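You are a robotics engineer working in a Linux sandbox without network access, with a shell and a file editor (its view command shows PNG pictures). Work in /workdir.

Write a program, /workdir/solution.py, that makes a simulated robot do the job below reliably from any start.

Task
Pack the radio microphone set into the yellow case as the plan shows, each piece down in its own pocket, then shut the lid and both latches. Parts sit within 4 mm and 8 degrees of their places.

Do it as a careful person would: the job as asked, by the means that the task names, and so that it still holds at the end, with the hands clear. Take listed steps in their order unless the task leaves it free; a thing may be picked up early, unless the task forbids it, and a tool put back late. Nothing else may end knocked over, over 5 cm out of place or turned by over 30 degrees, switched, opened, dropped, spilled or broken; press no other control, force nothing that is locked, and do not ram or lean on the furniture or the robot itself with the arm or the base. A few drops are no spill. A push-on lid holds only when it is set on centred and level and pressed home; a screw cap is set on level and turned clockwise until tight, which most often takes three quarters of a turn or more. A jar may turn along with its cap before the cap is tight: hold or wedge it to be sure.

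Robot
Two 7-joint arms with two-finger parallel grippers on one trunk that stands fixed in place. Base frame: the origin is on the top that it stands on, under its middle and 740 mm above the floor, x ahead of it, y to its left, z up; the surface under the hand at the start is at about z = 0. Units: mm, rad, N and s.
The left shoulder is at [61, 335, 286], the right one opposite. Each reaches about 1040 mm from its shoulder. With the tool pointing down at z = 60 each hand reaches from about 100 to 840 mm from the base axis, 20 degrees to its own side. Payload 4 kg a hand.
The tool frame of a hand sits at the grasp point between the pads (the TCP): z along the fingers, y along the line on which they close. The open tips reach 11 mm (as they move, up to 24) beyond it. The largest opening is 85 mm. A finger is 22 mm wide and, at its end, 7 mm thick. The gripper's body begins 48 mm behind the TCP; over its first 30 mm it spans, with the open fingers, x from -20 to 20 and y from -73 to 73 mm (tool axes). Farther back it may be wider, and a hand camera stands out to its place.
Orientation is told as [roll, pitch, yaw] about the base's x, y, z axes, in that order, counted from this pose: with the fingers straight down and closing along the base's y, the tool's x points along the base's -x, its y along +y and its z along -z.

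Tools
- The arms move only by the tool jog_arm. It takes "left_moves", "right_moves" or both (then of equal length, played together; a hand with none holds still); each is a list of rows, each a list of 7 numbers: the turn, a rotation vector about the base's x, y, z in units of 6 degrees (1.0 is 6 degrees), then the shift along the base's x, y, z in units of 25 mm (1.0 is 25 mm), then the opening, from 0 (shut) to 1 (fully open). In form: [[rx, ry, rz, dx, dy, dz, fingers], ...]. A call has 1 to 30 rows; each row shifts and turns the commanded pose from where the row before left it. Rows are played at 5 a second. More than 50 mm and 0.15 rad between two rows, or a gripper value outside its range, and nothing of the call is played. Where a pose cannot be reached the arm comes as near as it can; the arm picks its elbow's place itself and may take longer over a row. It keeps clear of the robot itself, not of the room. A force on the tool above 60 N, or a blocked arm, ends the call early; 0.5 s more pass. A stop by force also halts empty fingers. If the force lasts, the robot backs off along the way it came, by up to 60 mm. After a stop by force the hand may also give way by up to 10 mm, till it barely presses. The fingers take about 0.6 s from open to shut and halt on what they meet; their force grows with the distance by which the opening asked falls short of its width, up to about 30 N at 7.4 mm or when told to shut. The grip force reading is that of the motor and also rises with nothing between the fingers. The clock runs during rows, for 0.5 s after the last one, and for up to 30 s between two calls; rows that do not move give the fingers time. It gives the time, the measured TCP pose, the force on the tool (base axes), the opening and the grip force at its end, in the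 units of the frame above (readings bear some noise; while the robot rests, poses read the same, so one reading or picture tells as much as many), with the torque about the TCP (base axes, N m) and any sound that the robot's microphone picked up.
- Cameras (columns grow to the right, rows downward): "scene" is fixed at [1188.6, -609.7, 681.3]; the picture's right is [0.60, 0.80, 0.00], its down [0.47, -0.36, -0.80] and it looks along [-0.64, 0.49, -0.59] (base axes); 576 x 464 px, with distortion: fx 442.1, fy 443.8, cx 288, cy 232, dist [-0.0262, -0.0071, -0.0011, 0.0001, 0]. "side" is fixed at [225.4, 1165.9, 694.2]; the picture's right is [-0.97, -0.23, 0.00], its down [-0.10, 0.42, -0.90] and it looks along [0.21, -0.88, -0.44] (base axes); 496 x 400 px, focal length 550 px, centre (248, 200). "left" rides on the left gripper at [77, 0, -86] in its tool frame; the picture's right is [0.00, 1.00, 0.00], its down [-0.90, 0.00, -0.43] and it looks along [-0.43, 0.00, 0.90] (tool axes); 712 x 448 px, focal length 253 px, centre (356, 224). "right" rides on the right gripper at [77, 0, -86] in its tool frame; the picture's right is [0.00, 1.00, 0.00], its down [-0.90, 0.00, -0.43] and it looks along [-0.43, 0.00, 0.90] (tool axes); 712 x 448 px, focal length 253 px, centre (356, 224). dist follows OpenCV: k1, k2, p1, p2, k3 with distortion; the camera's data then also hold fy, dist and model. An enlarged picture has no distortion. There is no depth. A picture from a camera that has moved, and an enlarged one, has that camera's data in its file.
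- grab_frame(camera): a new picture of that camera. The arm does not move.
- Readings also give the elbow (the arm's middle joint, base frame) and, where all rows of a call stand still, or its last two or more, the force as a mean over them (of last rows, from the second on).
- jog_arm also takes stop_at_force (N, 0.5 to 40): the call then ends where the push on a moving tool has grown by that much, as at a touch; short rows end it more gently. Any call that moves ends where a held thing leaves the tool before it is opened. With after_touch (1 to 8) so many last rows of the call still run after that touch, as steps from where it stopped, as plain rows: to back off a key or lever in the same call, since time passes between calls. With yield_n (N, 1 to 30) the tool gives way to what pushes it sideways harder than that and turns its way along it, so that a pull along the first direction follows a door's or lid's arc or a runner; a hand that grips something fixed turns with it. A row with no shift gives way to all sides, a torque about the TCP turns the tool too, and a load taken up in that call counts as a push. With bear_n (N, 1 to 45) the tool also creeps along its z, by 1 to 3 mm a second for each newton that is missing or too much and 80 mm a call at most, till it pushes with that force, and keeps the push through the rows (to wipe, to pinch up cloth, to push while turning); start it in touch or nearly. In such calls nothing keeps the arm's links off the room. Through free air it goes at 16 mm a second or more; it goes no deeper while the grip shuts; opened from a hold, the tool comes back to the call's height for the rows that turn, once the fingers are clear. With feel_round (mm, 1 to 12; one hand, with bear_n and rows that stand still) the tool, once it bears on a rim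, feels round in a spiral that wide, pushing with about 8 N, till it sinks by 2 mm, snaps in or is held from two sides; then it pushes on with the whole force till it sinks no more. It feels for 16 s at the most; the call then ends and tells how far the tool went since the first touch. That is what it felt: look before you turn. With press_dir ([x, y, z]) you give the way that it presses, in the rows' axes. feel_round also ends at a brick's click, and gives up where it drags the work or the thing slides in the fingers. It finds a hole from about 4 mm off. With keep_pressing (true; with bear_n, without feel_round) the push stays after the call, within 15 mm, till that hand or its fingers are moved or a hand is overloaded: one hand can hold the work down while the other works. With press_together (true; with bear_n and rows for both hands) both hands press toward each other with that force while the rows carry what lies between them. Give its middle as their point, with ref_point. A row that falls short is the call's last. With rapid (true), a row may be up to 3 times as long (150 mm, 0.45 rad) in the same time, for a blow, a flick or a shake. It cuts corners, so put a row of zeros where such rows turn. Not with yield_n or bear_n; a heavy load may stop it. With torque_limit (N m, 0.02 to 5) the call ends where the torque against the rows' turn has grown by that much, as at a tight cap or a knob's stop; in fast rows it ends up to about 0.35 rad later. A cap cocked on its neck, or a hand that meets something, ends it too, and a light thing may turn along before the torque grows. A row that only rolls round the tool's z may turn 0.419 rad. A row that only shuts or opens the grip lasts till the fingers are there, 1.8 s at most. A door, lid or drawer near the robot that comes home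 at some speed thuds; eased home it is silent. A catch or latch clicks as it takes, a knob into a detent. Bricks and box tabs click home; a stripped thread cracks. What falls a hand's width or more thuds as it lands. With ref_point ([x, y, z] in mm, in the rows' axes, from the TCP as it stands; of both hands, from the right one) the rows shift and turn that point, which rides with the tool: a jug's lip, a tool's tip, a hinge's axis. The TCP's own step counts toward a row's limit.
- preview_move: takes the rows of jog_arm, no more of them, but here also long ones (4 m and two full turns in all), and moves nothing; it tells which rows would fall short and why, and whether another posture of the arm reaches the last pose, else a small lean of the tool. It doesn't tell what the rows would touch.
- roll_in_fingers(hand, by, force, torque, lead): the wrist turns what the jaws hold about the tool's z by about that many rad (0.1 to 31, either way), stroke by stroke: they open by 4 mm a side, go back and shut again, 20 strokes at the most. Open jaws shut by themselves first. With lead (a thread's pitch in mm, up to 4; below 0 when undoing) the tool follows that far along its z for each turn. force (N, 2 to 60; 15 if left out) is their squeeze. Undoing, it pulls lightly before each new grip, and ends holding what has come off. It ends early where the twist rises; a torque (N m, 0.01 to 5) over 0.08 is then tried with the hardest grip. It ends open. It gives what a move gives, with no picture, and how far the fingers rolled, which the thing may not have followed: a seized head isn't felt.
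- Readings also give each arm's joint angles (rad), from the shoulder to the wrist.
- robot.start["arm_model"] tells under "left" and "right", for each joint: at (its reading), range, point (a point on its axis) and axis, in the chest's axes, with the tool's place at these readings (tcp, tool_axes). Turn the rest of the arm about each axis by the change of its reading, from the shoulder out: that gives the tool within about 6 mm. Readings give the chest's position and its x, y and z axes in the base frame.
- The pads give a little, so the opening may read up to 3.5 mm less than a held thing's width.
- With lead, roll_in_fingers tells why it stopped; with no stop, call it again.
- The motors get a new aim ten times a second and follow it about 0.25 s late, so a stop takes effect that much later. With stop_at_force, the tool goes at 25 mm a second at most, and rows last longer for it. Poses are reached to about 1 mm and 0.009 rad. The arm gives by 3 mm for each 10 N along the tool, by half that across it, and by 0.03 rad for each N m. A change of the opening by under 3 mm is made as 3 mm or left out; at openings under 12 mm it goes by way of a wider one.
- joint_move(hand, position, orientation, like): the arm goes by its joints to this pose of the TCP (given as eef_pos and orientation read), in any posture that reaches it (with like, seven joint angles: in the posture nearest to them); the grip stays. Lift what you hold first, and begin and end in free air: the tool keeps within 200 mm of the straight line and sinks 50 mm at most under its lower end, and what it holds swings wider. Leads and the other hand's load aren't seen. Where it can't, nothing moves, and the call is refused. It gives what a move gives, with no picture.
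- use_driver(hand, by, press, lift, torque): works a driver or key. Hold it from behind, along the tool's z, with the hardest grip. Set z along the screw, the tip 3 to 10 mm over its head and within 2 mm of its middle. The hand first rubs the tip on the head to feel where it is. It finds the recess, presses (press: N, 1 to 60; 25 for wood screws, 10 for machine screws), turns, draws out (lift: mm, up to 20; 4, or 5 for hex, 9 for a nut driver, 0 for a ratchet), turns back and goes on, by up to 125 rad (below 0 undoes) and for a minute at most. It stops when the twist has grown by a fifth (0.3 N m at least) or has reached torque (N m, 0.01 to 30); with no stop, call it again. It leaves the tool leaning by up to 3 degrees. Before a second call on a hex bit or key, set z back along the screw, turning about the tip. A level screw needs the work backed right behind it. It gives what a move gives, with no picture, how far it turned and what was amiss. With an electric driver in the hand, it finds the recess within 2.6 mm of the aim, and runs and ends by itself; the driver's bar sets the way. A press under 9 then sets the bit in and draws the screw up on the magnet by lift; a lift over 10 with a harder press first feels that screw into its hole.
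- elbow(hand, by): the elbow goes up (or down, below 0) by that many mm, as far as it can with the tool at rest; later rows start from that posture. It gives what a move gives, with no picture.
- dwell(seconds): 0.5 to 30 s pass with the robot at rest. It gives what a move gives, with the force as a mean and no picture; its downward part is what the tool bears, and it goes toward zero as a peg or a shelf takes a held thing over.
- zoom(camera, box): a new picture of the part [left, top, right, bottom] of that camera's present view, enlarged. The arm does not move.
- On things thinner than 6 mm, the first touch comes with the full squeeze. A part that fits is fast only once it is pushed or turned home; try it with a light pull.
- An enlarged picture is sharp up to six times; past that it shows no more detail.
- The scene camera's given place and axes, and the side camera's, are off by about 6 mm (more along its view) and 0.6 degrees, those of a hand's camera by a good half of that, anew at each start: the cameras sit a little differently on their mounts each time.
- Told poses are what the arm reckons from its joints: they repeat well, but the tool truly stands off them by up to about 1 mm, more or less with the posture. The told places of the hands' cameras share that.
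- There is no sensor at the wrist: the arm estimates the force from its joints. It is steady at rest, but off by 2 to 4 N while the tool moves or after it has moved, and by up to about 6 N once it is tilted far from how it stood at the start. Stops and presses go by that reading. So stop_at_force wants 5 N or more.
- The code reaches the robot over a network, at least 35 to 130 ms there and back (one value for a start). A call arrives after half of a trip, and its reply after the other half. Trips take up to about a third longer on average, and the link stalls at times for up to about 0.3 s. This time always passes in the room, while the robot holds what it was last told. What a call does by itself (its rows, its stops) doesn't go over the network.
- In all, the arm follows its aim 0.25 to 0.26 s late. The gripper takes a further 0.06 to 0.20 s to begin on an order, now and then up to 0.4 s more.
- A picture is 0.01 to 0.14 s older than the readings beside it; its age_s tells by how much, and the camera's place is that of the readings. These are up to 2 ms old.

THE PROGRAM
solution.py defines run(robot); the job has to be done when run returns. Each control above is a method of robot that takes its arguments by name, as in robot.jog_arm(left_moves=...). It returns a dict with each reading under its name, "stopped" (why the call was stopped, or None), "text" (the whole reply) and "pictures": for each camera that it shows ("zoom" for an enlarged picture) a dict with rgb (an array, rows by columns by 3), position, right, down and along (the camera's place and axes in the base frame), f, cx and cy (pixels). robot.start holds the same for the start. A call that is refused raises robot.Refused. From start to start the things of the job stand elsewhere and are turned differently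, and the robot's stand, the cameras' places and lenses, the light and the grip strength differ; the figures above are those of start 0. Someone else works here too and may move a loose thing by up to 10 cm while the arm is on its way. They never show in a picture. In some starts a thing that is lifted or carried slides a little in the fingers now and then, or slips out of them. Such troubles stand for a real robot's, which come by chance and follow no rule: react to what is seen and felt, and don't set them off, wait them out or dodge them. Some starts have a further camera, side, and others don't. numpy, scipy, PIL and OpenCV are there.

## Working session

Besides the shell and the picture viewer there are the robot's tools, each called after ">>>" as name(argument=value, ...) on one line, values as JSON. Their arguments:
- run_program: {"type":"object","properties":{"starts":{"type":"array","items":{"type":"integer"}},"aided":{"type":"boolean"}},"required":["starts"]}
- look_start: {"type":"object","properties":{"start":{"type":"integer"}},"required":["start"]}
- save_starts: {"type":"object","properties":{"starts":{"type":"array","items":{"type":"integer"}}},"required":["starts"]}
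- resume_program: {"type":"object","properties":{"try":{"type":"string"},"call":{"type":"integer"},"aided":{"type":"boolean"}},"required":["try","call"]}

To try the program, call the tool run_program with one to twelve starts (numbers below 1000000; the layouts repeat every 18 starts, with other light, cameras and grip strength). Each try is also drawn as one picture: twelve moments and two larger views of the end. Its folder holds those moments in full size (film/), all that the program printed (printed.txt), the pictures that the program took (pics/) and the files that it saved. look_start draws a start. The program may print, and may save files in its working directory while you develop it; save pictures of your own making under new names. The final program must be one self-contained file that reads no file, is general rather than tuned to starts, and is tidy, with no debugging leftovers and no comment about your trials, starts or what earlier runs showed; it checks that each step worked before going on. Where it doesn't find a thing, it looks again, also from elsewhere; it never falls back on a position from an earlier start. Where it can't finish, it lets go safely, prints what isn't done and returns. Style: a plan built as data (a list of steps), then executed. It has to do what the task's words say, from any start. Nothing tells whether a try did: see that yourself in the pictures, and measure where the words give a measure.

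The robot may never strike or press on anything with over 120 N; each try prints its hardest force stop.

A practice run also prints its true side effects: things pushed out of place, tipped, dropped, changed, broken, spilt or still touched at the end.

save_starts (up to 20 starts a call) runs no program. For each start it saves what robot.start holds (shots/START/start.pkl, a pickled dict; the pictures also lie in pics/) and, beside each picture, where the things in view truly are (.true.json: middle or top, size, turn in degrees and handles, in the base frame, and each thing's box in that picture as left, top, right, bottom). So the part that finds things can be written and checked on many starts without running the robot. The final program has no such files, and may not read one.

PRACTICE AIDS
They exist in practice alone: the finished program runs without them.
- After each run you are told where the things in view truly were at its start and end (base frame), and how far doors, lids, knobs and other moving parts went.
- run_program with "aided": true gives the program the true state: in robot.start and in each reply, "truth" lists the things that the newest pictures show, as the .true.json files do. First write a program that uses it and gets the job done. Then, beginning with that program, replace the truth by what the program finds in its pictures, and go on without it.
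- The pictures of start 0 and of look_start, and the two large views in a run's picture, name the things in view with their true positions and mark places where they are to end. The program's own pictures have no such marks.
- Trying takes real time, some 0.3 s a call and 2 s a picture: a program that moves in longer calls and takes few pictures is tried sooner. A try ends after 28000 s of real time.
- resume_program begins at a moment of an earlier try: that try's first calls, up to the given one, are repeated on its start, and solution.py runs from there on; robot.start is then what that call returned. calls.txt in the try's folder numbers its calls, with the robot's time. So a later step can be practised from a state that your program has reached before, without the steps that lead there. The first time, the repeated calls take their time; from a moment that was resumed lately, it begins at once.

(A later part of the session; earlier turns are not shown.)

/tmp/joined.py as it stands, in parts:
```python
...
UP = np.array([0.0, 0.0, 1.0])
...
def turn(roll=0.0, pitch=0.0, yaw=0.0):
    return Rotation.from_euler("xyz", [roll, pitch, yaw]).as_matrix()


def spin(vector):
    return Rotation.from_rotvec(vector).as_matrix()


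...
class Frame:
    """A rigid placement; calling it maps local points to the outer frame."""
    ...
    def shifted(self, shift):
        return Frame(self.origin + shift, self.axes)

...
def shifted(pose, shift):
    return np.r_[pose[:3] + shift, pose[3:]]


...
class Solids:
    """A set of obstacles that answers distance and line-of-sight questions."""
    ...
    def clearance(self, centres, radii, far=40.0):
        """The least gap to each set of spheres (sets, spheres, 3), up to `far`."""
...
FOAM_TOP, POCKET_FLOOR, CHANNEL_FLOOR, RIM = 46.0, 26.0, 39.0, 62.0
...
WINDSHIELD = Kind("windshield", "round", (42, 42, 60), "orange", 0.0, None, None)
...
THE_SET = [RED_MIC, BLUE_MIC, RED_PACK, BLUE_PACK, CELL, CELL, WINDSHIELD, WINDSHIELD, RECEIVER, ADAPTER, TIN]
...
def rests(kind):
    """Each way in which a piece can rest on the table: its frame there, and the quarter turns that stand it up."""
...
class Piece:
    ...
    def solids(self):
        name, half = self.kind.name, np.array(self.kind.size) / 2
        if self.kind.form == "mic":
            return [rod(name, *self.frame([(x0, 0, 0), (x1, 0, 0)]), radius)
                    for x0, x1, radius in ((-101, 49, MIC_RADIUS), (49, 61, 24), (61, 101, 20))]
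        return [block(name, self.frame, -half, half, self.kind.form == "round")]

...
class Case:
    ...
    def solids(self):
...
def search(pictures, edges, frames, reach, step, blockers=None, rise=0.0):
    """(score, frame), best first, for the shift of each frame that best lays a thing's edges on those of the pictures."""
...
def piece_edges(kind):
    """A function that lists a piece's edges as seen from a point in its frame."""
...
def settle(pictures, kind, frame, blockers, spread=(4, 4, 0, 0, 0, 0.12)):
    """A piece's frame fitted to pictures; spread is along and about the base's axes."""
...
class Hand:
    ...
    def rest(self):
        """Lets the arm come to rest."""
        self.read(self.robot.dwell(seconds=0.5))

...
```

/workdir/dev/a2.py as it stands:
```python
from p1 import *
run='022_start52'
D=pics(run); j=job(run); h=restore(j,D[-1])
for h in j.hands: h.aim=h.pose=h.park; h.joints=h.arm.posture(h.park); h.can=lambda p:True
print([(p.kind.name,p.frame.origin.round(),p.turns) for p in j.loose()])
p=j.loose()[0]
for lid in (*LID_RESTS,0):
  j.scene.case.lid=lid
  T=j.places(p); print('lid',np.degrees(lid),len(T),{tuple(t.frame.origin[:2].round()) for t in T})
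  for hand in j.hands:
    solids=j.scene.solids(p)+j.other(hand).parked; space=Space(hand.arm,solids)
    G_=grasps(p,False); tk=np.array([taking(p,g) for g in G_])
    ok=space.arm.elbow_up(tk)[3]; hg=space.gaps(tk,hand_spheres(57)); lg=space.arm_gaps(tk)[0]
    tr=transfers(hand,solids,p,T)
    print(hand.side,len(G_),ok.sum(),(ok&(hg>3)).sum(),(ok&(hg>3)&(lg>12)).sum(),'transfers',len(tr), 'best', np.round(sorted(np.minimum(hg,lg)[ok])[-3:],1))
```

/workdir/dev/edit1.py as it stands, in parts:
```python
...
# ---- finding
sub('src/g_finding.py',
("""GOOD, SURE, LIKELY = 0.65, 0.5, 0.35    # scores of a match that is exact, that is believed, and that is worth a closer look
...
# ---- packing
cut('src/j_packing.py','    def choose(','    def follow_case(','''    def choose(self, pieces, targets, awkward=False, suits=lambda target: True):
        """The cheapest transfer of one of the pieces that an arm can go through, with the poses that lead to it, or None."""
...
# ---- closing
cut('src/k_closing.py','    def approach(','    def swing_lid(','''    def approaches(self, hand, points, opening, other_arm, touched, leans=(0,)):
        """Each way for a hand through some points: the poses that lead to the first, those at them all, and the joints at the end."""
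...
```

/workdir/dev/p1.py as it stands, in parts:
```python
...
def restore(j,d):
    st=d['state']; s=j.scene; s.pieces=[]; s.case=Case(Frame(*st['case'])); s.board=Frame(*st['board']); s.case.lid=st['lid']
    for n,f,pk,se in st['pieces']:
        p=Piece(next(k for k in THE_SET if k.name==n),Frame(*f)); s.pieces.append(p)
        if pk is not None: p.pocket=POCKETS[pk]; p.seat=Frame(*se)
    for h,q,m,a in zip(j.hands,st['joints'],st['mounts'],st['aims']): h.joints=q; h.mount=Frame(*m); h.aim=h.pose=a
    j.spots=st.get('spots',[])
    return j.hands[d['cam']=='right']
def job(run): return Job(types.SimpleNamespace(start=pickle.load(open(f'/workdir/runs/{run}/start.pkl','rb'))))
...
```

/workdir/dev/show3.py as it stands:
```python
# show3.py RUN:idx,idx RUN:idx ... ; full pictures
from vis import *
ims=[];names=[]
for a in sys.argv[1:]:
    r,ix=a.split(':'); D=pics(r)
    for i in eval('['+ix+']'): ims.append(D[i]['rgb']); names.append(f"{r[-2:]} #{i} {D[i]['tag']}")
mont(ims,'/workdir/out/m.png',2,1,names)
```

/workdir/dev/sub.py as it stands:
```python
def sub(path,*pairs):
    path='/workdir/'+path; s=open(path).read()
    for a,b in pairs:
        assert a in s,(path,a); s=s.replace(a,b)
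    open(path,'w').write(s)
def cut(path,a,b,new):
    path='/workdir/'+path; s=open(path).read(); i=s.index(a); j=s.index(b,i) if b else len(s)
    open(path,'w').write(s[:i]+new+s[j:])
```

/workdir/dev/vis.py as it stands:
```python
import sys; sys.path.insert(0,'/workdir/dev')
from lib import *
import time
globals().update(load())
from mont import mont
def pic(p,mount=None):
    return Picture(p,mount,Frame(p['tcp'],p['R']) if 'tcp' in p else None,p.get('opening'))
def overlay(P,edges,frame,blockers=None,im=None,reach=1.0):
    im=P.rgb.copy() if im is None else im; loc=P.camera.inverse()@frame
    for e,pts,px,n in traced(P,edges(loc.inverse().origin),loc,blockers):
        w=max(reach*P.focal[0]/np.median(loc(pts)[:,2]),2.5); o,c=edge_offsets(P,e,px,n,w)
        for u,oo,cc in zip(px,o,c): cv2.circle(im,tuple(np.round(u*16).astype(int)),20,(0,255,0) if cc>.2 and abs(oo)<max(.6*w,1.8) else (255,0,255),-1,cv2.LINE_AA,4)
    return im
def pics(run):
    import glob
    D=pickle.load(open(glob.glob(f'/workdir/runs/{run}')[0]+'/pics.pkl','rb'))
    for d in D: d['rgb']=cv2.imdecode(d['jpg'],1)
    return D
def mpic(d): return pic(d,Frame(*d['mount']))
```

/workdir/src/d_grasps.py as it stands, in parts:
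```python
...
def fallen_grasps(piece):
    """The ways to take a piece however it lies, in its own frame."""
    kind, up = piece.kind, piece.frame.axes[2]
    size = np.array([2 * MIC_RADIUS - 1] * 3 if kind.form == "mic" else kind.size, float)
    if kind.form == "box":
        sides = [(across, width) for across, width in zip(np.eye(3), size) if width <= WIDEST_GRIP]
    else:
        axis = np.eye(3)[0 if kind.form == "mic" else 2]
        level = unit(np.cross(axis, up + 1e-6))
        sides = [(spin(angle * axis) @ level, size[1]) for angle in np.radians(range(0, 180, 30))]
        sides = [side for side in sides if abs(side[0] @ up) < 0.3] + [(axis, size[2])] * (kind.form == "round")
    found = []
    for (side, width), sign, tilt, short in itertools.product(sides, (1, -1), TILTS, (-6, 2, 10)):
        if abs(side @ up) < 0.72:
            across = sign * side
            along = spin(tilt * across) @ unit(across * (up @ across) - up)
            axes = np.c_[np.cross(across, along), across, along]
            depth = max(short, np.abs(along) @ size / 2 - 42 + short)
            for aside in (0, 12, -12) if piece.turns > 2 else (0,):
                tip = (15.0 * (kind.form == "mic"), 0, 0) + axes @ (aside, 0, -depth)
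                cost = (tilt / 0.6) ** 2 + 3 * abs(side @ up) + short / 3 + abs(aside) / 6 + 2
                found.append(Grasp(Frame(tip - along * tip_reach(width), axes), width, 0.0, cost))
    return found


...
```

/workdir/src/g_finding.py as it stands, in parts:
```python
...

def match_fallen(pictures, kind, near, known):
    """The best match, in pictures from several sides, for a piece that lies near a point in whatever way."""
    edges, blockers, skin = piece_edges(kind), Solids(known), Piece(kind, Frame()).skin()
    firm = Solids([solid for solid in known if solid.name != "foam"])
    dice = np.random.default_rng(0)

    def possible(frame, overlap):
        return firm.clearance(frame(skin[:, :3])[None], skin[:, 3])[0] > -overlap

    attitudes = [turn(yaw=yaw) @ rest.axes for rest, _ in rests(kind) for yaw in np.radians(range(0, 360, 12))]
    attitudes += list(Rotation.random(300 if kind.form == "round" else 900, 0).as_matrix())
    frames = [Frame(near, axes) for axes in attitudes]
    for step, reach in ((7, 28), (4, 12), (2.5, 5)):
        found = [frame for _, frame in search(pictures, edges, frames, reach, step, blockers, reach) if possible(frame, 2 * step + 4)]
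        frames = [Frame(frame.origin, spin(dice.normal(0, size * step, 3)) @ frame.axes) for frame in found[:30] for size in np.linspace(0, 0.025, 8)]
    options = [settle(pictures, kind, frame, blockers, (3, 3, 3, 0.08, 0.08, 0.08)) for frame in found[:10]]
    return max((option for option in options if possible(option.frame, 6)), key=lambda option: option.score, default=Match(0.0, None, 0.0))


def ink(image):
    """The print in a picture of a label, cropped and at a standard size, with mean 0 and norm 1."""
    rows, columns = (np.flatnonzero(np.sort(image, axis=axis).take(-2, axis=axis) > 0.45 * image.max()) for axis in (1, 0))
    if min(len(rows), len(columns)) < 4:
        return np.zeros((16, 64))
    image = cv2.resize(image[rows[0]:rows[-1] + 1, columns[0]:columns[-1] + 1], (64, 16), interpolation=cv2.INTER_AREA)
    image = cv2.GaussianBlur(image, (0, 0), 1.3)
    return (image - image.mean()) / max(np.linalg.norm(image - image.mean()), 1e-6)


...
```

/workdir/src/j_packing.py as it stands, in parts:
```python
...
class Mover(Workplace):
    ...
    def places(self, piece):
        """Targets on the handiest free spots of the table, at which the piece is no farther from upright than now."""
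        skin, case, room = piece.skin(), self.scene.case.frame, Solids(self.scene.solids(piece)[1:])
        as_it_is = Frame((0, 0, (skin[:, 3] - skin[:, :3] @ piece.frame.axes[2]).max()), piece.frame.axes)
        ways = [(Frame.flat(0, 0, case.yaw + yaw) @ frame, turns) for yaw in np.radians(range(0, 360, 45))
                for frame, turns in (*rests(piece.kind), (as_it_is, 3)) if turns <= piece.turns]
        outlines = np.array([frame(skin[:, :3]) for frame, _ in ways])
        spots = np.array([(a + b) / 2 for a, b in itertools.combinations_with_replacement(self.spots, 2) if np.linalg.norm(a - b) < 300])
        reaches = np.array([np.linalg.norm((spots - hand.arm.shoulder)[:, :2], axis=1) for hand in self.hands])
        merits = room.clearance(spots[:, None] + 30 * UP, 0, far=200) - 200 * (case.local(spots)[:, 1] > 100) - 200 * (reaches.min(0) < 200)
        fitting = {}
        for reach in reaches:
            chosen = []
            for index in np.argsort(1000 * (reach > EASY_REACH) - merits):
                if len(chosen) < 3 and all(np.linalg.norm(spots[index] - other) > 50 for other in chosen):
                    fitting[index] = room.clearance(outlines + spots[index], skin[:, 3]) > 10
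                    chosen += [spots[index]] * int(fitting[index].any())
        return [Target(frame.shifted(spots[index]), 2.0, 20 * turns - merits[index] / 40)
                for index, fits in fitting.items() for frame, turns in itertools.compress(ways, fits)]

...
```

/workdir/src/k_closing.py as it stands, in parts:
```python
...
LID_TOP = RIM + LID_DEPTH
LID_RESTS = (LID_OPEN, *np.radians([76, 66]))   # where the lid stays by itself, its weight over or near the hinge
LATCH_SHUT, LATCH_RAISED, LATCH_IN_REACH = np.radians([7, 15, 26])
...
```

```bash
cd /workdir/dev; cat > e1.py <<'E'
from sub import *
sub('src/j_packing.py',("(as_it_is, 3))","(as_it_is, piece.turns))"))
sub('src/k_closing.py',("np.radians([76, 66]))   # where the lid stays by itself, its weight over or near the hinge","np.radians([76, 66, 0]))    # where the lid stays by itself"))
E
python e1.py; python a2.py; cd ..; for r in runs/022* runs/021* runs/018*; do echo == $r; grep -B3 "left the tool" $r/log.txt | grep -v "press_latch\|bear\|HEARD click" | grep "fingers\|STOP" | cut -c1-90 | paste - - | head -6;  grep "slipped\|slid" $r/printed.txt | cut -c1-140; done 2>&1 | cut -c1-200
```

```text
[('windshield', array([ 137., -165.,   19.]), 1)]
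lid 100.0 96 {(np.float64(256.0), np.float64(209.0)), (np.float64(216.0), np.float64(169.0)), (np.float64(297.0), np.float64(249.0))}
left 108 100 20 12 transfers 130 best [12.1 14.9 22.2]
right 108 36 3 3 transfers 36 best [ 3.8  7.8 11.8]
lid 76.0 96 {(np.float64(256.0), np.float64(209.0)), (np.float64(216.0), np.float64(169.0)), (np.float64(297.0), np.float64(249.0))}
left 108 100 27 19 transfers 213 best [22.2 22.2 24.5]
right 108 36 3 3 transfers 36 best [ 5.9  7.9 11.8]
lid 66.0 96 {(np.float64(256.0), np.float64(209.0)), (np.float64(216.0), np.float64(169.0)), (np.float64(297.0), np.float64(249.0))}
left 108 100 34 26 transfers 264 best [22.2 22.2 24.5]
right 108 36 3 3 transfers 37 best [ 7.6  9.8 11.8]
lid 0.0 96 {(np.float64(256.0), np.float64(209.0)), (np.float64(216.0), np.float64(169.0)), (np.float64(297.0), np.float64(249.0))}
left 108 100 75 67 transfers 721 best [28.8 29.2 29.3]
right 108 36 12 12 transfers 247 best [17.8 19.4 25.4]
lid 0.0 96 {(np.float64(256.0), np.float64(209.0)), (np.float64(216.0), np.float64(169.0)), (np.float64(297.0), np.float64(249.0))}
left 108 100 75 67 transfers 721 best [28.8 29.2 29.3]
right 108 36 12 12 transfers 247 best [17.8 19.4 25.4]
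== runs/022_start36
[822 1414s]   STOP jog_arm stopped in row 3 (right hand): the held thing left the tool; th	
== runs/022_start38
[516 748s]   STOP jog_arm stopped in row 2 (right hand): the held thing left the tool; the	[549 796s]   STOP jog_arm stopped in row 2 (right hand): the held thing left the tool; the
== runs/022_start39
[135 232s] fingers   0 -> 28.9 38.8 	[136 233s]   STOP jog_arm stopped in row 6 (left hand): the held thing left the tool; the 
[242 446s] fingers   31 -> 32.0 3.4 	[246 450s]   STOP jog_arm stopped in row 1 (right hand): the held thing left the tool; the
[862 1536s]   STOP jog_arm stopped in row 2 (right hand): the held thing left the tool; th	[895 1588s]   STOP jog_arm stopped in row 2 (right hand): the held thing left the tool; th
free the left hand: the blue microphone has slipped out of the fingers
free the right hand: the windshield has slipped out of the fingers
== runs/022_start40
[542 875s]   STOP jog_arm stopped in row 2 (right hand): the held thing left the tool; the	[575 926s]   STOP jog_arm stopped in row 3 (right hand): the held thing left the tool; the
== runs/022_start42
[598 964s]   STOP jog_arm stopped in row 3 (right hand): the held thing left the tool; the	[632 1017s]   STOP jog_arm stopped in row 2 (right hand): the held thing left the tool; th
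== runs/022_start45
[544 820s]   STOP jog_arm stopped in row 3 (right hand): the held thing left the tool; the	[587 878s]   STOP jog_arm stopped in row 3 (right hand): the held thing left the tool; the
[635 947s]   STOP jog_arm stopped in row 2 (right hand): the held thing left the tool; the	
== runs/022_start47
== runs/022_start48
[168 261s] fingers   31 -> 32.8 3.9 	[169 263s]   STOP jog_arm stopped in row 6 (left hand): the held thing left the tool; the 
[206 335s]   STOP jog_arm stopped in row 3 (left hand): the held thing left the tool; the 	[251 441s]   STOP jog_arm stopped in row 1 (left hand): the held thing left the tool; the 
[302 532s]   STOP jog_arm stopped in row 22 (left hand): the held thing left the tool; the	[1056 1917s]   STOP jog_arm stopped in row 2 (right hand): the held thing left the tool; t
[1090 1969s]   STOP jog_arm stopped in row 2 (right hand): the held thing left the tool; t	
free the left hand: the windshield has slipped out of the fingers
free the left hand: the windshield has slipped out of the fingers
free the left hand: the windshield has slipped out of the fingers
== runs/022_start49
[557 836s]   STOP jog_arm stopped in row 2 (right hand): the held thing left the tool; the	[590 887s]   STOP jog_arm stopped in row 2 (right hand): the held thing left the tool; the
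== runs/022_start50
[613 952s]   STOP jog_arm stopped in row 3 (right hand): the held thing left the tool; the	[646 1002s]   STOP jog_arm stopped in row 3 (right hand): the held thing left the tool; th
== runs/022_start52
[188 303s] fingers   31 -> 32.9 9.2 	[189 304s]   STOP jog_arm stopped in row 6 (left hand): the held thing left the tool; the 
free the left hand: the windshield has slipped out of the fingers
== runs/022_start53
[535 866s]   STOP jog_arm stopped in row 3 (right hand): the held thing left the tool; the	[569 920s]   STOP jog_arm stopped in row 3 (right hand): the held thing left the tool; the
== runs/021_start41
[742 1301s] fingers   0 -> 19.9 43.1 	[743 1302s]   STOP jog_arm stopped in row 6 (right hand): the held thing left the tool; th
[780 1383s] fingers   0 -> 36.4 42.5 	[785 1395s]   STOP jog_arm stopped in row 13 (right hand): the held thing left the tool; t
[1440 2645s]   STOP jog_arm stopped in row 1 (right hand): the held thing left the tool; t	[1501 2749s]   STOP jog_arm stopped in row 1 (right hand): the held thing left the tool; t
[1802 3278s]   STOP jog_arm stopped in row 2 (right hand): the held thing left the tool; t	
free the right hand: the red microphone has slipped out of the fingers
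free the left hand: the mains adapter has slipped out of the fingers
free the left hand: the lapel tin has slipped out of the fingers
free the right hand: the spare cell has slipped out of the fingers
free the right hand: the spare cell has slipped out of the fingers
free the right hand: the spare cell has slipped out of the fingers
free the right hand: the spare cell has slipped out of the fingers
free the right hand: the red belt pack has slipped out of the fingers
free the right hand: the windshield has slipped out of the fingers
free the right hand: the blue belt pack has slipped out of the fingers
== runs/021_start46
[180 321s] fingers   36 -> 32.8 15.6 	[181 321s]   STOP jog_arm stopped in row 2 (right hand): the held thing left the tool; the
free the right hand: the red microphone has slipped out of the fingers
free the left hand: the windshield has slipped out of the fingers
free the right hand: the windshield has slipped out of the fingers
free the right hand: the mains adapter has slipped out of the fingers
== runs/021_start51
[305 608s]   STOP jog_arm stopped in row 1 (left hand): the held thing left the tool; the 	[355 705s] fingers   36 -> 36.3 1.6 
[356 705s]   STOP jog_arm stopped in row 1 (left hand): the held thing left the tool; the 	
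free the right hand: the red microphone has slipped out of the fingers
free the left hand: the blue microphone has slipped out of the fingers
free the left hand: the windshield has slipped out of the fingers
free the left hand: the windshield has slipped out of the fingers
free the left hand: the mains adapter has slipped out of the fingers
free the right hand: the lapel tin has slipped out of the fingers
free the right hand: the receiver has slipped out of the fingers
free the left hand: the spare cell has slipped out of the fingers
free the right hand: the spare cell has slipped out of the fingers
free the right hand: the blue belt pack has slipped out of the fingers
== runs/018_start18
[152 304s]   STOP jog_arm stopped in row 1 (left hand): the held thing left the tool; the 	[181 349s]   STOP jog_arm stopped in row 1 (right hand): the held thing left the tool; the
[425 729s] fingers   0 -> 42.0 	[428 734s]   STOP jog_arm stopped in row 5 (left hand): the held thing left the tool; the 
[594 1013s] fingers   0 -> 42.0 	[597 1022s]   STOP jog_arm stopped in row 30 (left hand): the held thing left the tool; th
[697 1208s]   STOP jog_arm stopped in row 3 (right hand): the held thing left the tool; th	[722 1252s]   STOP jog_arm stopped in row 3 (right hand): the held thing left the tool; th
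fill the inner cell pocket if that is easy: the spare cell has slid too far in the fingers
set the lapel tin down: the lapel tin has slipped out of the fingers
set the lapel tin down: the lapel tin has slipped out of the fingers
== runs/018_start19
[124 244s] fingers   0 -> 28.8 	[125 246s]   STOP jog_arm stopped in row 6 (left hand): the held thing left the tool; the 
[194 358s]   STOP jog_arm stopped in row 1 (right hand): the held thing left the tool; the	[462 779s]   STOP jog_arm stopped in row 15 (right hand): the held thing left the tool; th
[494 837s]   STOP jog_arm stopped in row 3 (right hand): the held thing left the tool; the	[522 885s]   STOP jog_arm stopped in row 2 (right hand): the held thing left the tool; the
set the blue microphone down: the blue microphone has slipped out of the fingers
== runs/018_start21
[490 820s]   STOP jog_arm stopped in row 4 (right hand): the held thing left the tool; the	[516 867s]   STOP jog_arm stopped in row 3 (right hand): the held thing left the tool; the
== runs/018_start25
[186 354s]   STOP jog_arm stopped in row 1 (right hand): the held thing left the tool; the	[212 387s] fingers   0 -> 36.0 
[215 392s]   STOP jog_arm stopped in row 7 (right hand): the held thing left the tool; the	
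set the mains adapter down: the mains adapter has slipped out of the fingers
== runs/018_start26
[212 426s]   STOP jog_arm stopped in row 3 (right hand): the held thing left the tool; the	[541 944s]   STOP jog_arm stopped in row 2 (right hand): the held thing left the tool; the
[566 990s]   STOP jog_arm stopped in row 4 (right hand): the held thing left the tool; the	
== runs/018_start31
[153 287s]   STOP jog_arm stopped in row 4 (left hand): the held thing left the tool; the 	[234 420s]   STOP jog_arm stopped in row 6 (right hand): the held thing left the tool; the
[353 592s] fingers   0 -> 21.8 	[354 593s]   STOP jog_arm stopped in row 5 (right hand): the held thing left the tool; the
[634 1099s] fingers   0 -> 35.9 	[635 1101s]   STOP jog_arm stopped in row 6 (left hand): the held thing left the tool; the
set the red belt pack down: the red belt pack has slipped out of the fingers
set the mains adapter down: the mains adapter has slipped out of the fingers
```

```bash
cd /workdir; sed -n '/choose windshield/,$p' runs/022_start48/log.txt | grep -v "visit\|see_case\|read_label" | head -75 | cut -c1-220
```

```text
[159 245s] choose windshield left [247.  78. 123.] [   0.    0. -304.] w42 twist 0.0 tcost 0 legs 1 cpu 3.2
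[162 253s] track   #37 windshield 0.6 0.89 shown 1.00 err [ 1.6  0.2 -0. ] -16.4 tilt 0 
[166 259s] feel   short 1.4 [1.1 0.6 0.6] F [-0.7  0.2  0.3] 
[168 261s] fingers   31 -> 32.8 3.9 
[169 263s]   STOP jog_arm stopped in row 6 (left hand): the held thing left the tool; the commanded pose is now the measured one
[169 263s] take SETBACK the left hand was stopped (stopped in row 6 (left hand): the held thing left the tool; the commanded pose is now the measured one)
[170 263s] see_held   #38 windshield 0.00 shown 0.63 moved [0. 0. 0.] [0. 0. 0.] err [-11.6  50.   87.8] -28.2 tilt 94 sq 0.7 
[170 263s] watch_load SETBACK the windshield has slipped out of the fingers
[177 276s] recover  
[195 308s] match_fallen   FALLEN #[40, 41, 42] windshield near [259.  31.  24.] 0.86 shown 1.00 [260.  27.  18.] up [-0.76 -0.64 -0.08] err [ 0.8 -0.3 -0.7] 175.8 tilt 95 cpu 8.2
[195 308s] inspect   FALLEN -> windshield turns 1 pocket None lean 94 err [ 0.8 -0.3 -0.7] 175.8 tilt 95 cpu 8.6
[196 308s] choose windshield left [261.  25. 122.] [   4.    0. -335.] w60.0 twist 0.0 tcost 17 legs 1 cpu 4.2
[199 326s] track   #43 windshield 0.4 0.89 shown 1.00 err [ 1.2 -0.5 -0.7] 175.9 tilt 95 
[203 332s] feel   short 1.3 [ 0.1 -1.  -0.8] F [-1.3  0.5 -0.5] 
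[206 335s]   STOP jog_arm stopped in row 3 (left hand): the held thing left the tool; the commanded pose is now the measured one
[206 335s] take SETBACK the left hand was stopped (stopped in row 3 (left hand): the held thing left the tool; the commanded pose is now the measured one)
[207 335s] see_held   #44 windshield 0.07 shown 0.59 moved [ 0.3 -0.1  0.4] [0. 0. 0.] err [ 0.5  2.3 28. ] 176.0 tilt 95 sq 0.1 
[207 335s] watch_load SETBACK the windshield has slipped out of the fingers
[215 353s] recover  
[234 390s] match_fallen   FALLEN #[46, 47, 48] windshield near [258.  26.  24.] 0.84 shown 1.00 [259.  23.  19.] up [ 0.58  0.82 -0.01] err [-0.6  0.3 -0.4] 1.1 tilt 95 cpu 7.7
[234 390s] inspect   FALLEN -> windshield turns 1 pocket None lean 90 err [-0.6  0.3 -0.4] 1.1 tilt 95 cpu 8.0
[240 421s] choose windshield left [265.  26. 122.] [   0.   12. -335.] w60.0 twist 0.0 tcost 17 legs 1 cpu 5.2
[244 432s] track   #49 windshield 2.4 0.89 shown 1.00 err [ 1.3 -1.2 -0.4] -0.1 tilt 95 
[248 438s] feel   short 0.2 [ 0.1 -0.1 -0.1] F [-1.2  1.1  0.4] 
[251 441s]   STOP jog_arm stopped in row 1 (left hand): the held thing left the tool; the commanded pose is now the measured one
[251 441s] take SETBACK the left hand was stopped (stopped in row 1 (left hand): the held thing left the tool; the commanded pose is now the measured one)
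[252 441s] see_held   #50 windshield 0.52 shown 0.62 moved [-0.1 -0.2  6.1] [-0.1  0.1  0.2] err [ 1.6  2.3 -1.8] 2.6 tilt 98 sq 2.3 
[258 453s] see_held   #51 windshield 0.00 shown 0.60 moved [-0.7  0.2 -1. ] [-0. -0.  0.] err [ 66.5 216.9 110.4] -39.4 tilt 95 sq 0.0 
[258 453s] watch_load SETBACK the windshield has slipped out of the fingers
[265 462s] recover  
[282 488s] match_fallen   FALLEN #[53, 54, 55] windshield near [258.  35.  22.] 0.81 shown 0.94 [260.  19.  18.] up [-0.71 -0.7  -0.1 ] err [ 1.2 -0.1 -1.4] 175.3 tilt 95 cpu 8.0
[282 488s] inspect   FALLEN -> windshield turns 1 pocket None lean 96 err [ 1.2 -0.1 -1.4] 175.3 tilt 95 cpu 8.4
[283 488s] choose windshield left [261.  16. 122.] [   6.    0. -334.] w60.0 twist 0.0 tcost 17 legs 1 cpu 3.3
[286 503s] track   #56 windshield 0.2 0.89 shown 1.00 err [ 1.1 -0.  -1.4] 175.6 tilt 95 
[290 508s] feel   short 0.9 [ 0.3 -0.4 -0.8] F [-0.7  0.9 -0.4] 
[299 525s] see_held   #57 windshield 0.62 shown 0.65 moved [-0.   0.4  0. ] [-0.1  0.   0.1] err [ 1.3 -0.  -0.7] 143.8 tilt 89 sq 3.0 
[302 532s]   STOP jog_arm stopped in row 22 (left hand): the held thing left the tool; the commanded pose is now the measured one
[302 532s] feel   short 0.7 [-0.2  0.4  0.5] F [-0.7  2.5  3. ] 
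[306 537s] set_down stage at [329. 153.  21.] up [-1.  0.  0.] 
[306 537s] restage stage True windshield cpu 3.8
[324 566s] match_fallen   FALLEN #[59, 60, 61] windshield near [331. 152.  24.] 0.87 shown 0.91 [328. 154.  19.] up [0.12 0.99 0.03] err [ 0.3  0.  -1.2] -2.8 tilt 88 cpu 8.3
[324 566s] inspect   FALLEN -> windshield turns 1 pocket None lean 88 err [ 0.3  0.  -1.2] -2.8 tilt 88 cpu 8.6
[325 566s] choose windshield left [322. 147. 103.] [   2.  -45. -317.] w60.0 twist 0.0 tcost 17 legs 1 cpu 2.7
[329 587s] track   #62 windshield 1.7 0.88 shown 1.00 err [ 1.9  0.6 -1.2] -2.9 tilt 88 
[333 593s] feel   short 0.5 [ 0.1 -0.4  0.2] F [-0.7  2.  -0.6] 
[335 595s] fingers   49 -> 50.8 3.6 
[342 609s] see_held   #63 windshield 0.82 shown 0.54 moved [-2.4  0.6  2.7] [-0.3 -0.   0.4] err [ 0.7  0.2 -3.7] -9.9 tilt 90 sq 2.8 
[346 617s] feel   short 0.3 [-0.3 -0.1  0. ] F [-0.7  0.3 -1.5] 
[350 622s] set_down stage at [329. 153.  21.] up [1. 0. 0.] 
[350 622s] restage stage True windshield cpu 3.1
[369 656s] match_fallen   FALLEN #[65, 66, 67] windshield near [325. 150.  24.] 0.88 shown 0.94 [326. 148.  18.] up [-0.99  0.08 -0.07] err [ 1.2  0.1 -0.5] -142.1 tilt 94 cpu 8.2
[369 656s] inspect   FALLEN -> windshield turns 1 pocket None lean 94 err [ 1.2  0.1 -0.5] -142.1 tilt 94 cpu 8.6
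[370 656s] choose windshield left [329. 149. 106.] [   4.   12. -314.] w60.0 twist 0.0 tcost 17 legs 1 cpu 4.4
[373 674s] track   #68 windshield 0.3 0.89 shown 1.00 err [ 1.5 -0.  -0.5] -142.3 tilt 94 
[377 680s] feel   short 1.0 [ 0.3 -0.8  0.5] F [-2.   0.  -0.1] 
[386 696s] see_held   #69 windshield 0.70 shown 0.53 moved [-0.7  0.6  3.2] [-0.1  0.   0.1] err [ 0.9 -0.4 -2.8] 68.9 tilt 91 sq 2.8 
[390 705s] feel   short 0.9 [-0.1  0.4  0.8] F [-0.9  0.2 -0.6] 
[394 709s] set_down stage at [329. 153.  21.] up [-1.  0.  0.] 
[394 709s] restage stage True windshield cpu 4.8
[414 742s] match_fallen   FALLEN #[71, 72, 73] windshield near [330. 161.  24.] 0.83 shown 0.85 [327. 161.  18.] up [-0.34  0.94 -0.06] err [ 0.9  0.9 -0.9] -179.2 tilt 93 cpu 8.0
[414 742s] inspect   FALLEN -> windshield turns 1 pocket None lean 94 err [ 0.9  0.9 -0.9] -179.2 tilt 93 cpu 8.3
[420 769s] choose windshield right [310. 161. 110.] [ -0.  45. 180.] w42.0 twist 0.0 tcost -3 legs 4 cpu 3.0
[424 778s] track   #74 windshield 0.5 0.88 shown 1.00 err [ 0.8  1.4 -0.9] -179.1 tilt 93 
[428 784s] feel   short 0.5 [-0.1 -0.1  0.4] F [-1.4  1.6  0.9] 
[430 786s] fingers   31 -> 32.8 3.2 
[437 801s] see_held   #75 windshield 0.66 shown 0.76 moved [0.7 0.2 1.5] [ 0.1 -0.2 -0.1] err [ 1.2  1.5 -0.2] 171.6 tilt 2 sq 3.8 
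[441 809s] feel   short 2.8 [0.6 0.5 2.7] F [-1.   1.3  6.1] 
[445 814s] set_down stage at [329. 153.  30.] up [0. 0. 1.] 
[445 814s] restage stage True windshield cpu 3.4
[469 868s] match_fallen   FALLEN #[77, 78, 79] windshield near [330. 152.  24.] 0.00 shown 0.00 None up None  cpu 7.7
[469 868s] inspect   FALLEN -> receiver turns 0 pocket None lean 0 err [-1.9  2.6 -0. ] 0.6 tilt 0 cpu 8.0
[479 899s] match_fallen   FALLEN #[80, 81] windshield near [837. 287.  11.] 0.00 shown 0.00 None up None  cpu 3.4
[479 899s] inspect   FALLEN -> receiver turns 0 pocket None lean 0 err [-1.9  2.6 -0. ] 0.6 tilt 0 cpu 3.7
[513 988s] match_fallen   FALLEN #[84, 85, 86] windshield near [ -52. -173.   16.] 0.24 shown 1.00 [ -27. -161.   60.] up [0.27 0.74 0.61] err [-355.3 -311.9   30.3] 103.5 tilt 0 cpu 8.7
[513 988s] inspect   FALLEN -> receiver turns 0 pocket None lean 0 err [-1.9  2.6 -0. ] 0.6 tilt 0 cpu 9.5
```

```bash
cd /workdir; sed -n '/choose windshield/,$p' runs/022_start39/log.txt | grep -v "visit\|see_case\|read_label" | head -40 | cut -c1-220; echo; grep -h -A0 "fingers   31" runs/022*/log.txt | awk '{print $(NF-1),$NF}' | tr '\n' ';'
```

```text
[201 381s] choose windshield right [127. 126. 123.] [ -0.  -0. 357.] w42 twist 0.0 tcost 0 legs 5 cpu 2.8
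[205 396s] track   #41 windshield 1.6 0.89 shown 1.00 err [ 1.6 -1.5 -0. ] -11.1 tilt 0 
[209 402s] feel   short 0.9 [-0.9  0.2  0.1] F [-1.2  1.5  1. ] 
[211 404s] fingers   31 -> 31.2 4.1 
[217 414s] see_held   #42 windshield 0.81 shown 0.58 moved [0.3 0.  0.1] [-0.1  0.1  0. ] err [-0.5 -1.8 -1.2] -10.8 tilt 0 sq 3.9 
[222 420s] feel   short 0.9 [0.8 0.  0.3] F [-2.2  1.8  2. ] 
[223 420s] see_held   #43 windshield 0.78 shown 0.58 moved [0.4 0.2 0.2] [-0.1 -0.  -0. ] err [-0.4 -1.4 -0.8] -10.8 tilt 0 sq 4.4 
[227 425s] feel   short 0.6 [0.4 0.3 0.2] F [-2.1 -1.9  2.9] 
[232 430s] sits   #44 True windshield 0.82 shown 0.67 [-0.9 -0.2  1.2] seat-err [-0.1 -0.9  0. ] -11.9 tilt 0 
[233 430s] choose windshield right [ 687. -263.  123.] [ -0.   0. 358.] w42 twist 0.0 tcost 0 legs 1 
[236 438s] track   #45 windshield 0.2 0.89 shown 1.00 err [ 1.2 -0.3 -0. ] -30.4 tilt 0 
[240 444s] feel   short 0.5 [-0.   0.2 -0.4] F [ 0.2 -0.3  1.3] 
[242 446s] fingers   31 -> 32.0 3.4 
[246 450s]   STOP jog_arm stopped in row 1 (right hand): the held thing left the tool; the commanded pose is now the measured one
[246 450s] insert SETBACK the right hand was stopped (stopped in row 1 (right hand): the held thing left the tool; the commanded pose is now the measured one)
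[247 450s] see_held   #46 windshield 0.00 shown 0.62 moved [0. 0. 0.] [-0.  0.  0.] err [ -0.9 -47.4  84.8] -8.0 tilt 92 sq 0.1 
[247 450s] watch_load SETBACK the windshield has slipped out of the fingers
[254 464s] recover  
[272 503s] match_fallen   FALLEN #[48, 49, 50] windshield near [ 584. -541.   72.] 0.00 shown 0.00 None up None  cpu 7.4
[272 503s] inspect   FALLEN -> blue microphone turns 3 pocket front microphone pocket lean 15 err [ 1.6  0.9 -0.5] 0.1 tilt 15 cpu 7.7
[284 525s] match_fallen   FALLEN #[51, 52, 53] windshield near [ 684. -219.   24.] 0.87 shown 0.88 [ 689. -215.   19.] up [-1.   -0.09 -0.03] err [ 0.6  1.  -0.7] -19.5 tilt 92 cpu 7.9
[284 525s] inspect   FALLEN -> windshield turns 1 pocket None lean 92 err [ 0.6  1.  -0.7] -19.5 tilt 92 cpu 8.2
[288 541s] choose windshield left [ 687. -203.  106.] [  0. -45. -82.] w42.0 twist 0.0 tcost -2 legs 1 cpu 2.2
[292 550s] track   #54 windshield 1.5 0.89 shown 1.00 err [-0.6  2.  -0.7] -19.6 tilt 92 
[296 555s] feel   short 0.7 [-0.   0.4 -0.6] F [ 1.1 -1.5 -0.2] 
[298 558s] fingers   31 -> 32.0 3.4 
[306 577s] see_held   #55 windshield 0.86 shown 0.76 moved [-2.6  0.5  4.1] [0.  0.6 0.1] err [-0.6 -0.2  0.7] 47.9 tilt 1 sq 3.9 
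[310 585s] feel   short 2.5 [ 0.6 -0.8  2.3] F [-0.2 -2.   3.8] 
[314 590s] set_down stage at [ 673. -213.   30.] up [0. 0. 1.] 
[314 590s] restage stage True windshield cpu 2.7
[335 630s] match_fallen   FALLEN #[57, 58, 59] windshield near [ 676. -212.   24.] 0.00 shown 0.00 None up None  cpu 6.9
[335 630s] inspect   FALLEN -> blue microphone turns 3 pocket front microphone pocket lean 15 err [ 1.6  0.9 -0.5] 0.1 tilt 15 cpu 7.2
[347 659s] match_fallen   FALLEN #[60, 61] windshield near [1034.  221.   11.] 0.02 shown 0.72 [1071.  254.   54.] up [ 0.62 -0.01 -0.78] err [397.5 467.2  23.5] 22.4 tilt 0 cpu 5.3
[347 659s] inspect   FALLEN -> blue microphone turns 3 pocket front microphone pocket lean 15 err [ 1.6  0.9 -0.5] 0.1 tilt 15 cpu 5.6
[368 704s] match_fallen   FALLEN #[63, 64, 65] windshield near [ 712. -345.   55.] 0.09 shown 0.89 [ 725. -332.   34.] up [-0.55 -0.82 -0.13] err [  51.2 -118.7    4.2] 134.1 tilt 0 cpu 8.2
[368 704s] inspect   FALLEN -> blue microphone turns 3 pocket front microphone pocket lean 15 err [ 1.6  0.9 -0.5] 0.1 tilt 15 cpu 8.6
[388 735s] match_fallen   FALLEN #[68, 69, 70] windshield near [ 675. -212.   22.] 0.00 shown 0.00 None up None  cpu 7.2
[388 735s] inspect   FALLEN -> blue microphone turns 3 pocket front microphone pocket lean 15 err [ 1.6  0.9 -0.5] 0.1 tilt 15 cpu 7.6
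[400 756s] match_fallen   FALLEN #[71, 72, 73] windshield near [ 782. -351.   52.] 0.10 shown 0.91 [ 793. -331.   35.] up [ 0.67 -0.72 -0.19] err [ 118.8 -118.4    5.2] 149.2 tilt 0 cpu 7.4
[400 756s] inspect   FALLEN -> blue microphone turns 3 pocket front microphone pocket lean 15 err [ 1.6  0.9 -0.5] 0.1 tilt 15 cpu 7.7

32.8 4.9;-- --;32.8 5.2;-- --;32.3 4.4;-- --;32.3 3.8;-- --;31.2 4.1;-- --;32.0 3.4;-- --;32.0 3.4;-- --;32.5 3.2;-- --;31.6 3.7;-- --;32.4 3.8;-- --;33.1 4.4;-- --;33.1 3.1;-- --;33.3 4.7;-- --;32.9 3.8;-- --;32.8 3.9;-- --;32.8 3.2;-- --;32.8 3.5;-- --;32.8 4.7;-- --;34.4 12.7;-- --;34.4 11.5;-- --;32.4 3.7;-- --;32.4 3.7;-- --;30.8 6.4;-- --;32.9 9.2;-- --;32.3 4.0;-- --;32.6 4.7;
```

```bash
cd /workdir/dev; cat > a4.py <<'E'
from p1 import *
for run,ix,near in(('022_start48',[77,78,79],[330,152,24]),('022_start39',[57,58,59],[676,-212,24])):
    D=pics(run); j=job(run); restore(j,D[ix[-1]]); P=[mpic(D[i]) for i in ix]; known=j.scene.solids(); kind=WINDSHIELD; near=np.array(near,float)
    print([t for t in D[ix[0]]['truth'] if t['name']=='windshield'])
    edges, blockers, skin = piece_edges(kind), Solids(known), Piece(kind, Frame()).skin()
    firm = Solids([solid for solid in known if solid.name != "foam"])
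    attitudes = [turn(yaw=yaw) @ rest.axes for rest, _ in rests(kind) for yaw in np.radians(range(0, 360, 12))]
    attitudes += list(Rotation.random(300, 0).as_matrix())
    frames = [Frame(near, axes) for axes in attitudes]; dice=np.random.default_rng(0)
    cl=lambda f:firm.clearance(f(skin[:, :3])[None], skin[:, 3])[0]
    for step, reach in ((7, 28), (4, 12), (2.5, 5)):
        S=search(P, edges, frames, reach, step, blockers, reach)
        found=[f for _,f in S if cl(f)>-(2*step+4)]
        print(step,[(round(s,2),f.origin.round().tolist(),round(f.axes[2,2],2),round(float(cl(f)),1)) for s,f in S[:4]])
        frames = [Frame(frame.origin, spin(dice.normal(0, size * step, 3)) @ frame.axes) for frame in found[:30] for size in np.linspace(0, 0.025, 8)]
    for f in found[:5]:
        o=settle(P, kind, f, blockers, (3, 3, 3, 0.08, 0.08, 0.08)); print(round(o.score,2),o.frame.origin.round(1),o.frame.axes[2].round(2),cl(o.frame))
E
python a4.py; python show3.py 022_start48:76,77,78,79
```

```text
[{'name': 'windshield', 'centre': [642.0, -217.0, 30.0], 'size': [42.0, 42.0, 60.0], 'yaw': 26.0, 'tilt': 0, 'foot_top_z': [0.0, 60.0]}, {'name': 'windshield', 'centre': [328.0, 151.0, 30.0], 'size': [42.0, 42.0, 60.0], 'yaw': -82.0, 'tilt': 0, 'foot_top_z': [0.0, 60.0]}]
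7 [(np.float64(0.89), [330.0, 152.0, 17.0], np.float64(-1.0), -13.0), (np.float64(0.89), [330.0, 152.0, 17.0], np.float64(-1.0), -13.0), (np.float64(0.89), [330.0, 152.0, 17.0], np.float64(-1.0), -13.0), (np.float64(0.89), [330.0, 152.0, 17.0], np.float64(-1.0), -13.0)]
4 [(np.float64(0.87), [330.0, 152.0, 17.0], np.float64(-1.0), -13.9), (np.float64(0.87), [330.0, 152.0, 17.0], np.float64(-1.0), -14.1), (np.float64(0.87), [330.0, 152.0, 17.0], np.float64(-1.0), -13.9), (np.float64(0.87), [330.0, 152.0, 17.0], np.float64(-1.0), -13.5)]
2.5 [(np.float64(0.85), [328.0, 152.0, 18.0], np.float64(-1.0), -12.2), (np.float64(0.85), [330.0, 152.0, 18.0], np.float64(-1.0), -12.3), (np.float64(0.85), [330.0, 152.0, 18.0], np.float64(-1.0), -12.2), (np.float64(0.83), [330.0, 152.0, 18.0], np.float64(-1.0), -12.4)]
0.24 [340.2 152.   25.4] [-0.23  0.51 -0.83] -9.373264
[{'name': 'windshield', 'centre': [674.0, -213.0, 30.0], 'size': [42.0, 42.0, 60.0], 'yaw': -138.0, 'tilt': 0, 'foot_top_z': [0.0, 60.0]}, {'name': 'windshield', 'centre': [334.0, 6.0, 56.0], 'size': [42.0, 42.0, 60.0], 'yaw': -123.0, 'tilt': 0, 'foot_top_z': [26.0, 86.0]}]
7 [(np.float64(0.88), [676.0, -212.0, 17.0], np.float64(-1.0), -13.0), (np.float64(0.88), [676.0, -212.0, 17.0], np.float64(-1.0), -13.0), (np.float64(0.88), [676.0, -212.0, 17.0], np.float64(-1.0), -13.0), (np.float64(0.88), [676.0, -212.0, 17.0], np.float64(-1.0), -13.0)]
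4 [(np.float64(0.86), [672.0, -212.0, 17.0], np.float64(-1.0), -13.8), (np.float64(0.86), [672.0, -212.0, 17.0], np.float64(-1.0), -13.7), (np.float64(0.86), [676.0, -212.0, 17.0], np.float64(-1.0), -13.8), (np.float64(0.86), [676.0, -212.0, 17.0], np.float64(-1.0), -13.8)]
2.5 []
```

View /workdir/out/m.png

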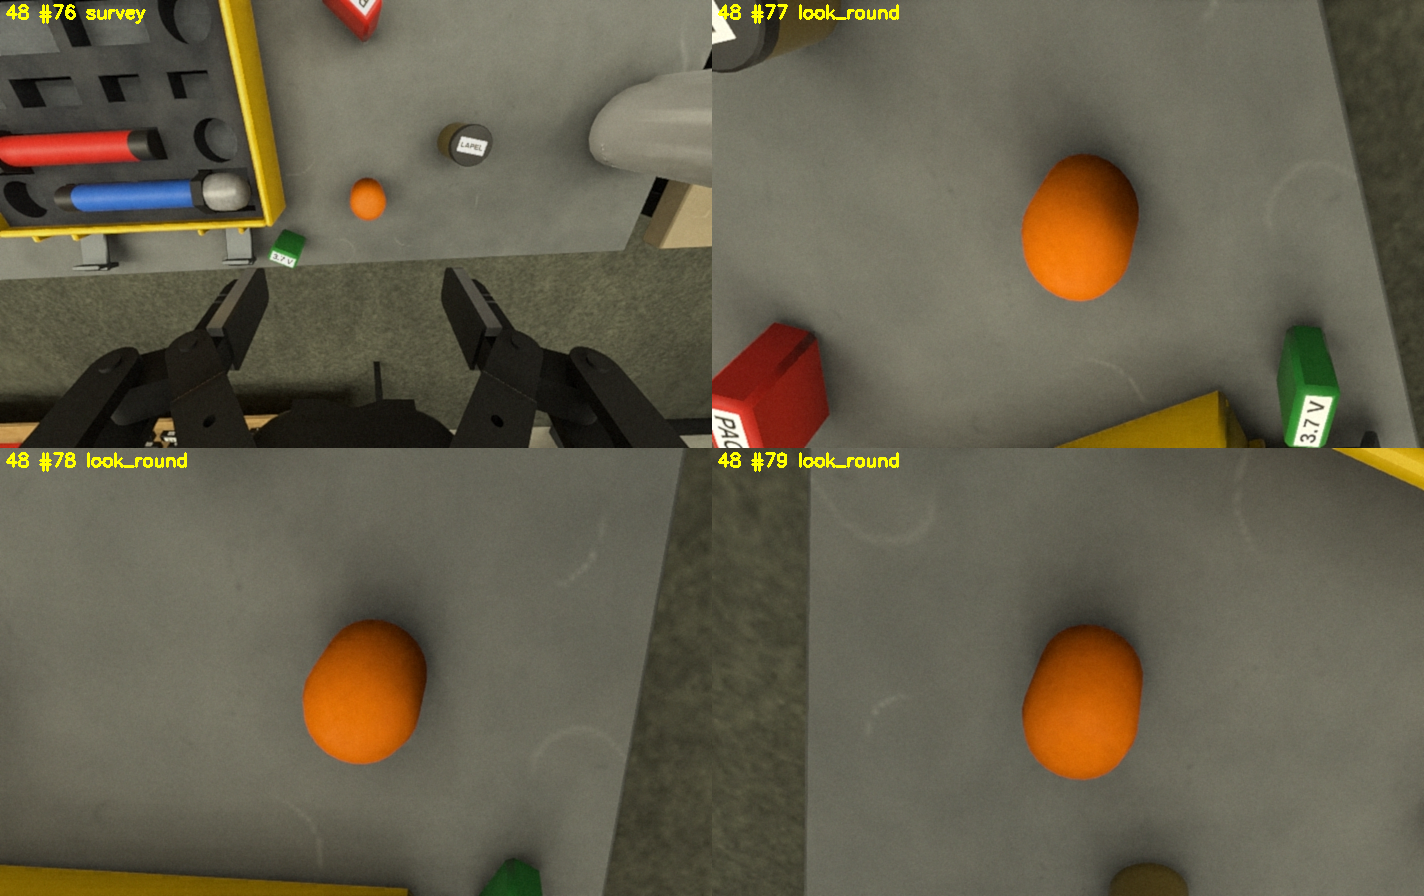

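```bash
cd /workdir/dev; cat > e1.py <<'E'
from sub import *
cut('src/g_finding.py','def match_fallen','def ink(','''def match_fallen(pictures, kind, near, known):
    """The best match, in pictures from several sides, for a piece that lies near a point in whatever way."""
    edges, blockers, skin = piece_edges(kind), Solids(known), Piece(kind, Frame()).skin()
    to_floor = (POCKET_FLOOR - FOAM_TOP) * UP
    firm = Solids(solid._replace(frame=solid.frame.shifted(to_floor)) if solid.name == "foam" else solid for solid in known)
    dice = np.random.default_rng(0)

    def merit(score, frame, tolerance):
        """A score, less for sinking into other things."""
        return score + 0.04 * min(firm.clearance(frame(skin[:, :3])[None], skin[:, 3])[0] + tolerance, 0)

    attitudes = [turn(yaw=yaw) @ rest.axes for rest, _ in rests(kind) for yaw in np.radians(range(0, 360, 12))]
    attitudes += list(Rotation.random(300 if kind.form == "round" else 900, 0).as_matrix())
    frames = [Frame(near, axes) for axes in attitudes]
    for step, reach in ((7, 28), (4, 12), (2.5, 5)):
        found = sorted(search(pictures, edges, frames, reach, step, blockers, reach), key=lambda pair: -merit(*pair, step + 2))
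        frames = [Frame(frame.origin, spin(dice.normal(0, size * step, 3)) @ frame.axes) for _, frame in found[:30] for size in np.linspace(0, 0.025, 8)]
    options = [settle(pictures, kind, frame, blockers, (3, 3, 3, 0.08, 0.08, 0.08)) for _, frame in found[:10]]
    return max((option._replace(score=merit(option.score, option.frame, 4)) for option in options), key=lambda option: option.score)


''')
sub('src/d_grasps.py',("abs(aside) / 6 + 2\n","abs(aside) / 6 + 2 + 5 * (kind is WINDSHIELD and width > size[1])\n"))
E
python e1.py; cat > a5.py <<'E'
from p1 import *
import re,glob
runs=sorted(glob.glob('/workdir/runs/02[12]*'))[int(sys.argv[1])::2]
for r in runs:
    run=r.split('/')[-1]; L=[l for l in open(r+'/log.txt') if 'match_fallen' in l]
    if not L: continue
    D=pics(run); j=job(run)
    for l in L:
        m=re.search(r'FALLEN #(\[.*?\]) (.*?) near \[(.*?)\] (\S+) .*?(err.*tilt \d+)?( cpu.*)?$',l.strip()); ix=eval(m[1]); kind=next(k for k in THE_SET if k.name==m[2]); near=np.array(m[3].split(),float)
        T=[t for i in ix for t in D[i]['truth'] if globals().get(NAMES.get(t['name'],'')) is kind]
        t=min(T,key=lambda t:np.linalg.norm(near-t['centre'])) if T else None
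        far=t is None or np.linalg.norm(near-t['centre'])>70
        restore(j,D[ix[-1]]); f=match_fallen([mpic(D[i]) for i in ix],kind,near,j.scene.solids())
        print(run[-2:],ix[0],kind.name,'old',m[4],'new',round(f.score,2),'FALSE' if far else (np.round(f.frame.origin-t['centre']).tolist(),round(np.degrees(np.arccos(np.clip(f.frame.axes[2,2],-1,1)))),t['tilt']),flush=True)
    del D
E
(timeout 570 python a5.py 0 > /tmp/a50.txt 2>&1 &) ; timeout 570 python a5.py 1 > /tmp/a51.txt 2>&1; sleep 5; cat /tmp/a5[01].txt | awk '{o="";for(i=1;i<=NF;i++) if($i=="old") {a=$(i+1); b=$(i+3)}; if (a-b>0.03 || b-a>0.03 && b>0.4 || ($0~/FALSE/ && b>0.4)) print; else n++} END {print n, "unchanged"}'
```

```text
41 168 red belt pack old 0.58 new 0.33 ([15.0, 12.0, -15.0], 100, 0)
41 182 red belt pack old 0.89 new 0.89 FALSE
46 65 windshield old 0.77 new 0.68 ([-1.0, -0.0, -2.0], 86, 94)
46 101 mains adapter old 0.00 new 0.47 ([10.0, 7.0, 13.0], 89, 0)
46 111 mains adapter old 0.00 new 0.51 ([-92.0, -26.0, -13.0], 94, 0)
39 57 windshield old 0.00 new 0.89 ([0.0, -0.0, 0.0], 0, 0)
39 68 windshield old 0.00 new 0.87 ([0.0, 0.0, 1.0], 0, 0)
37 unchanged
```

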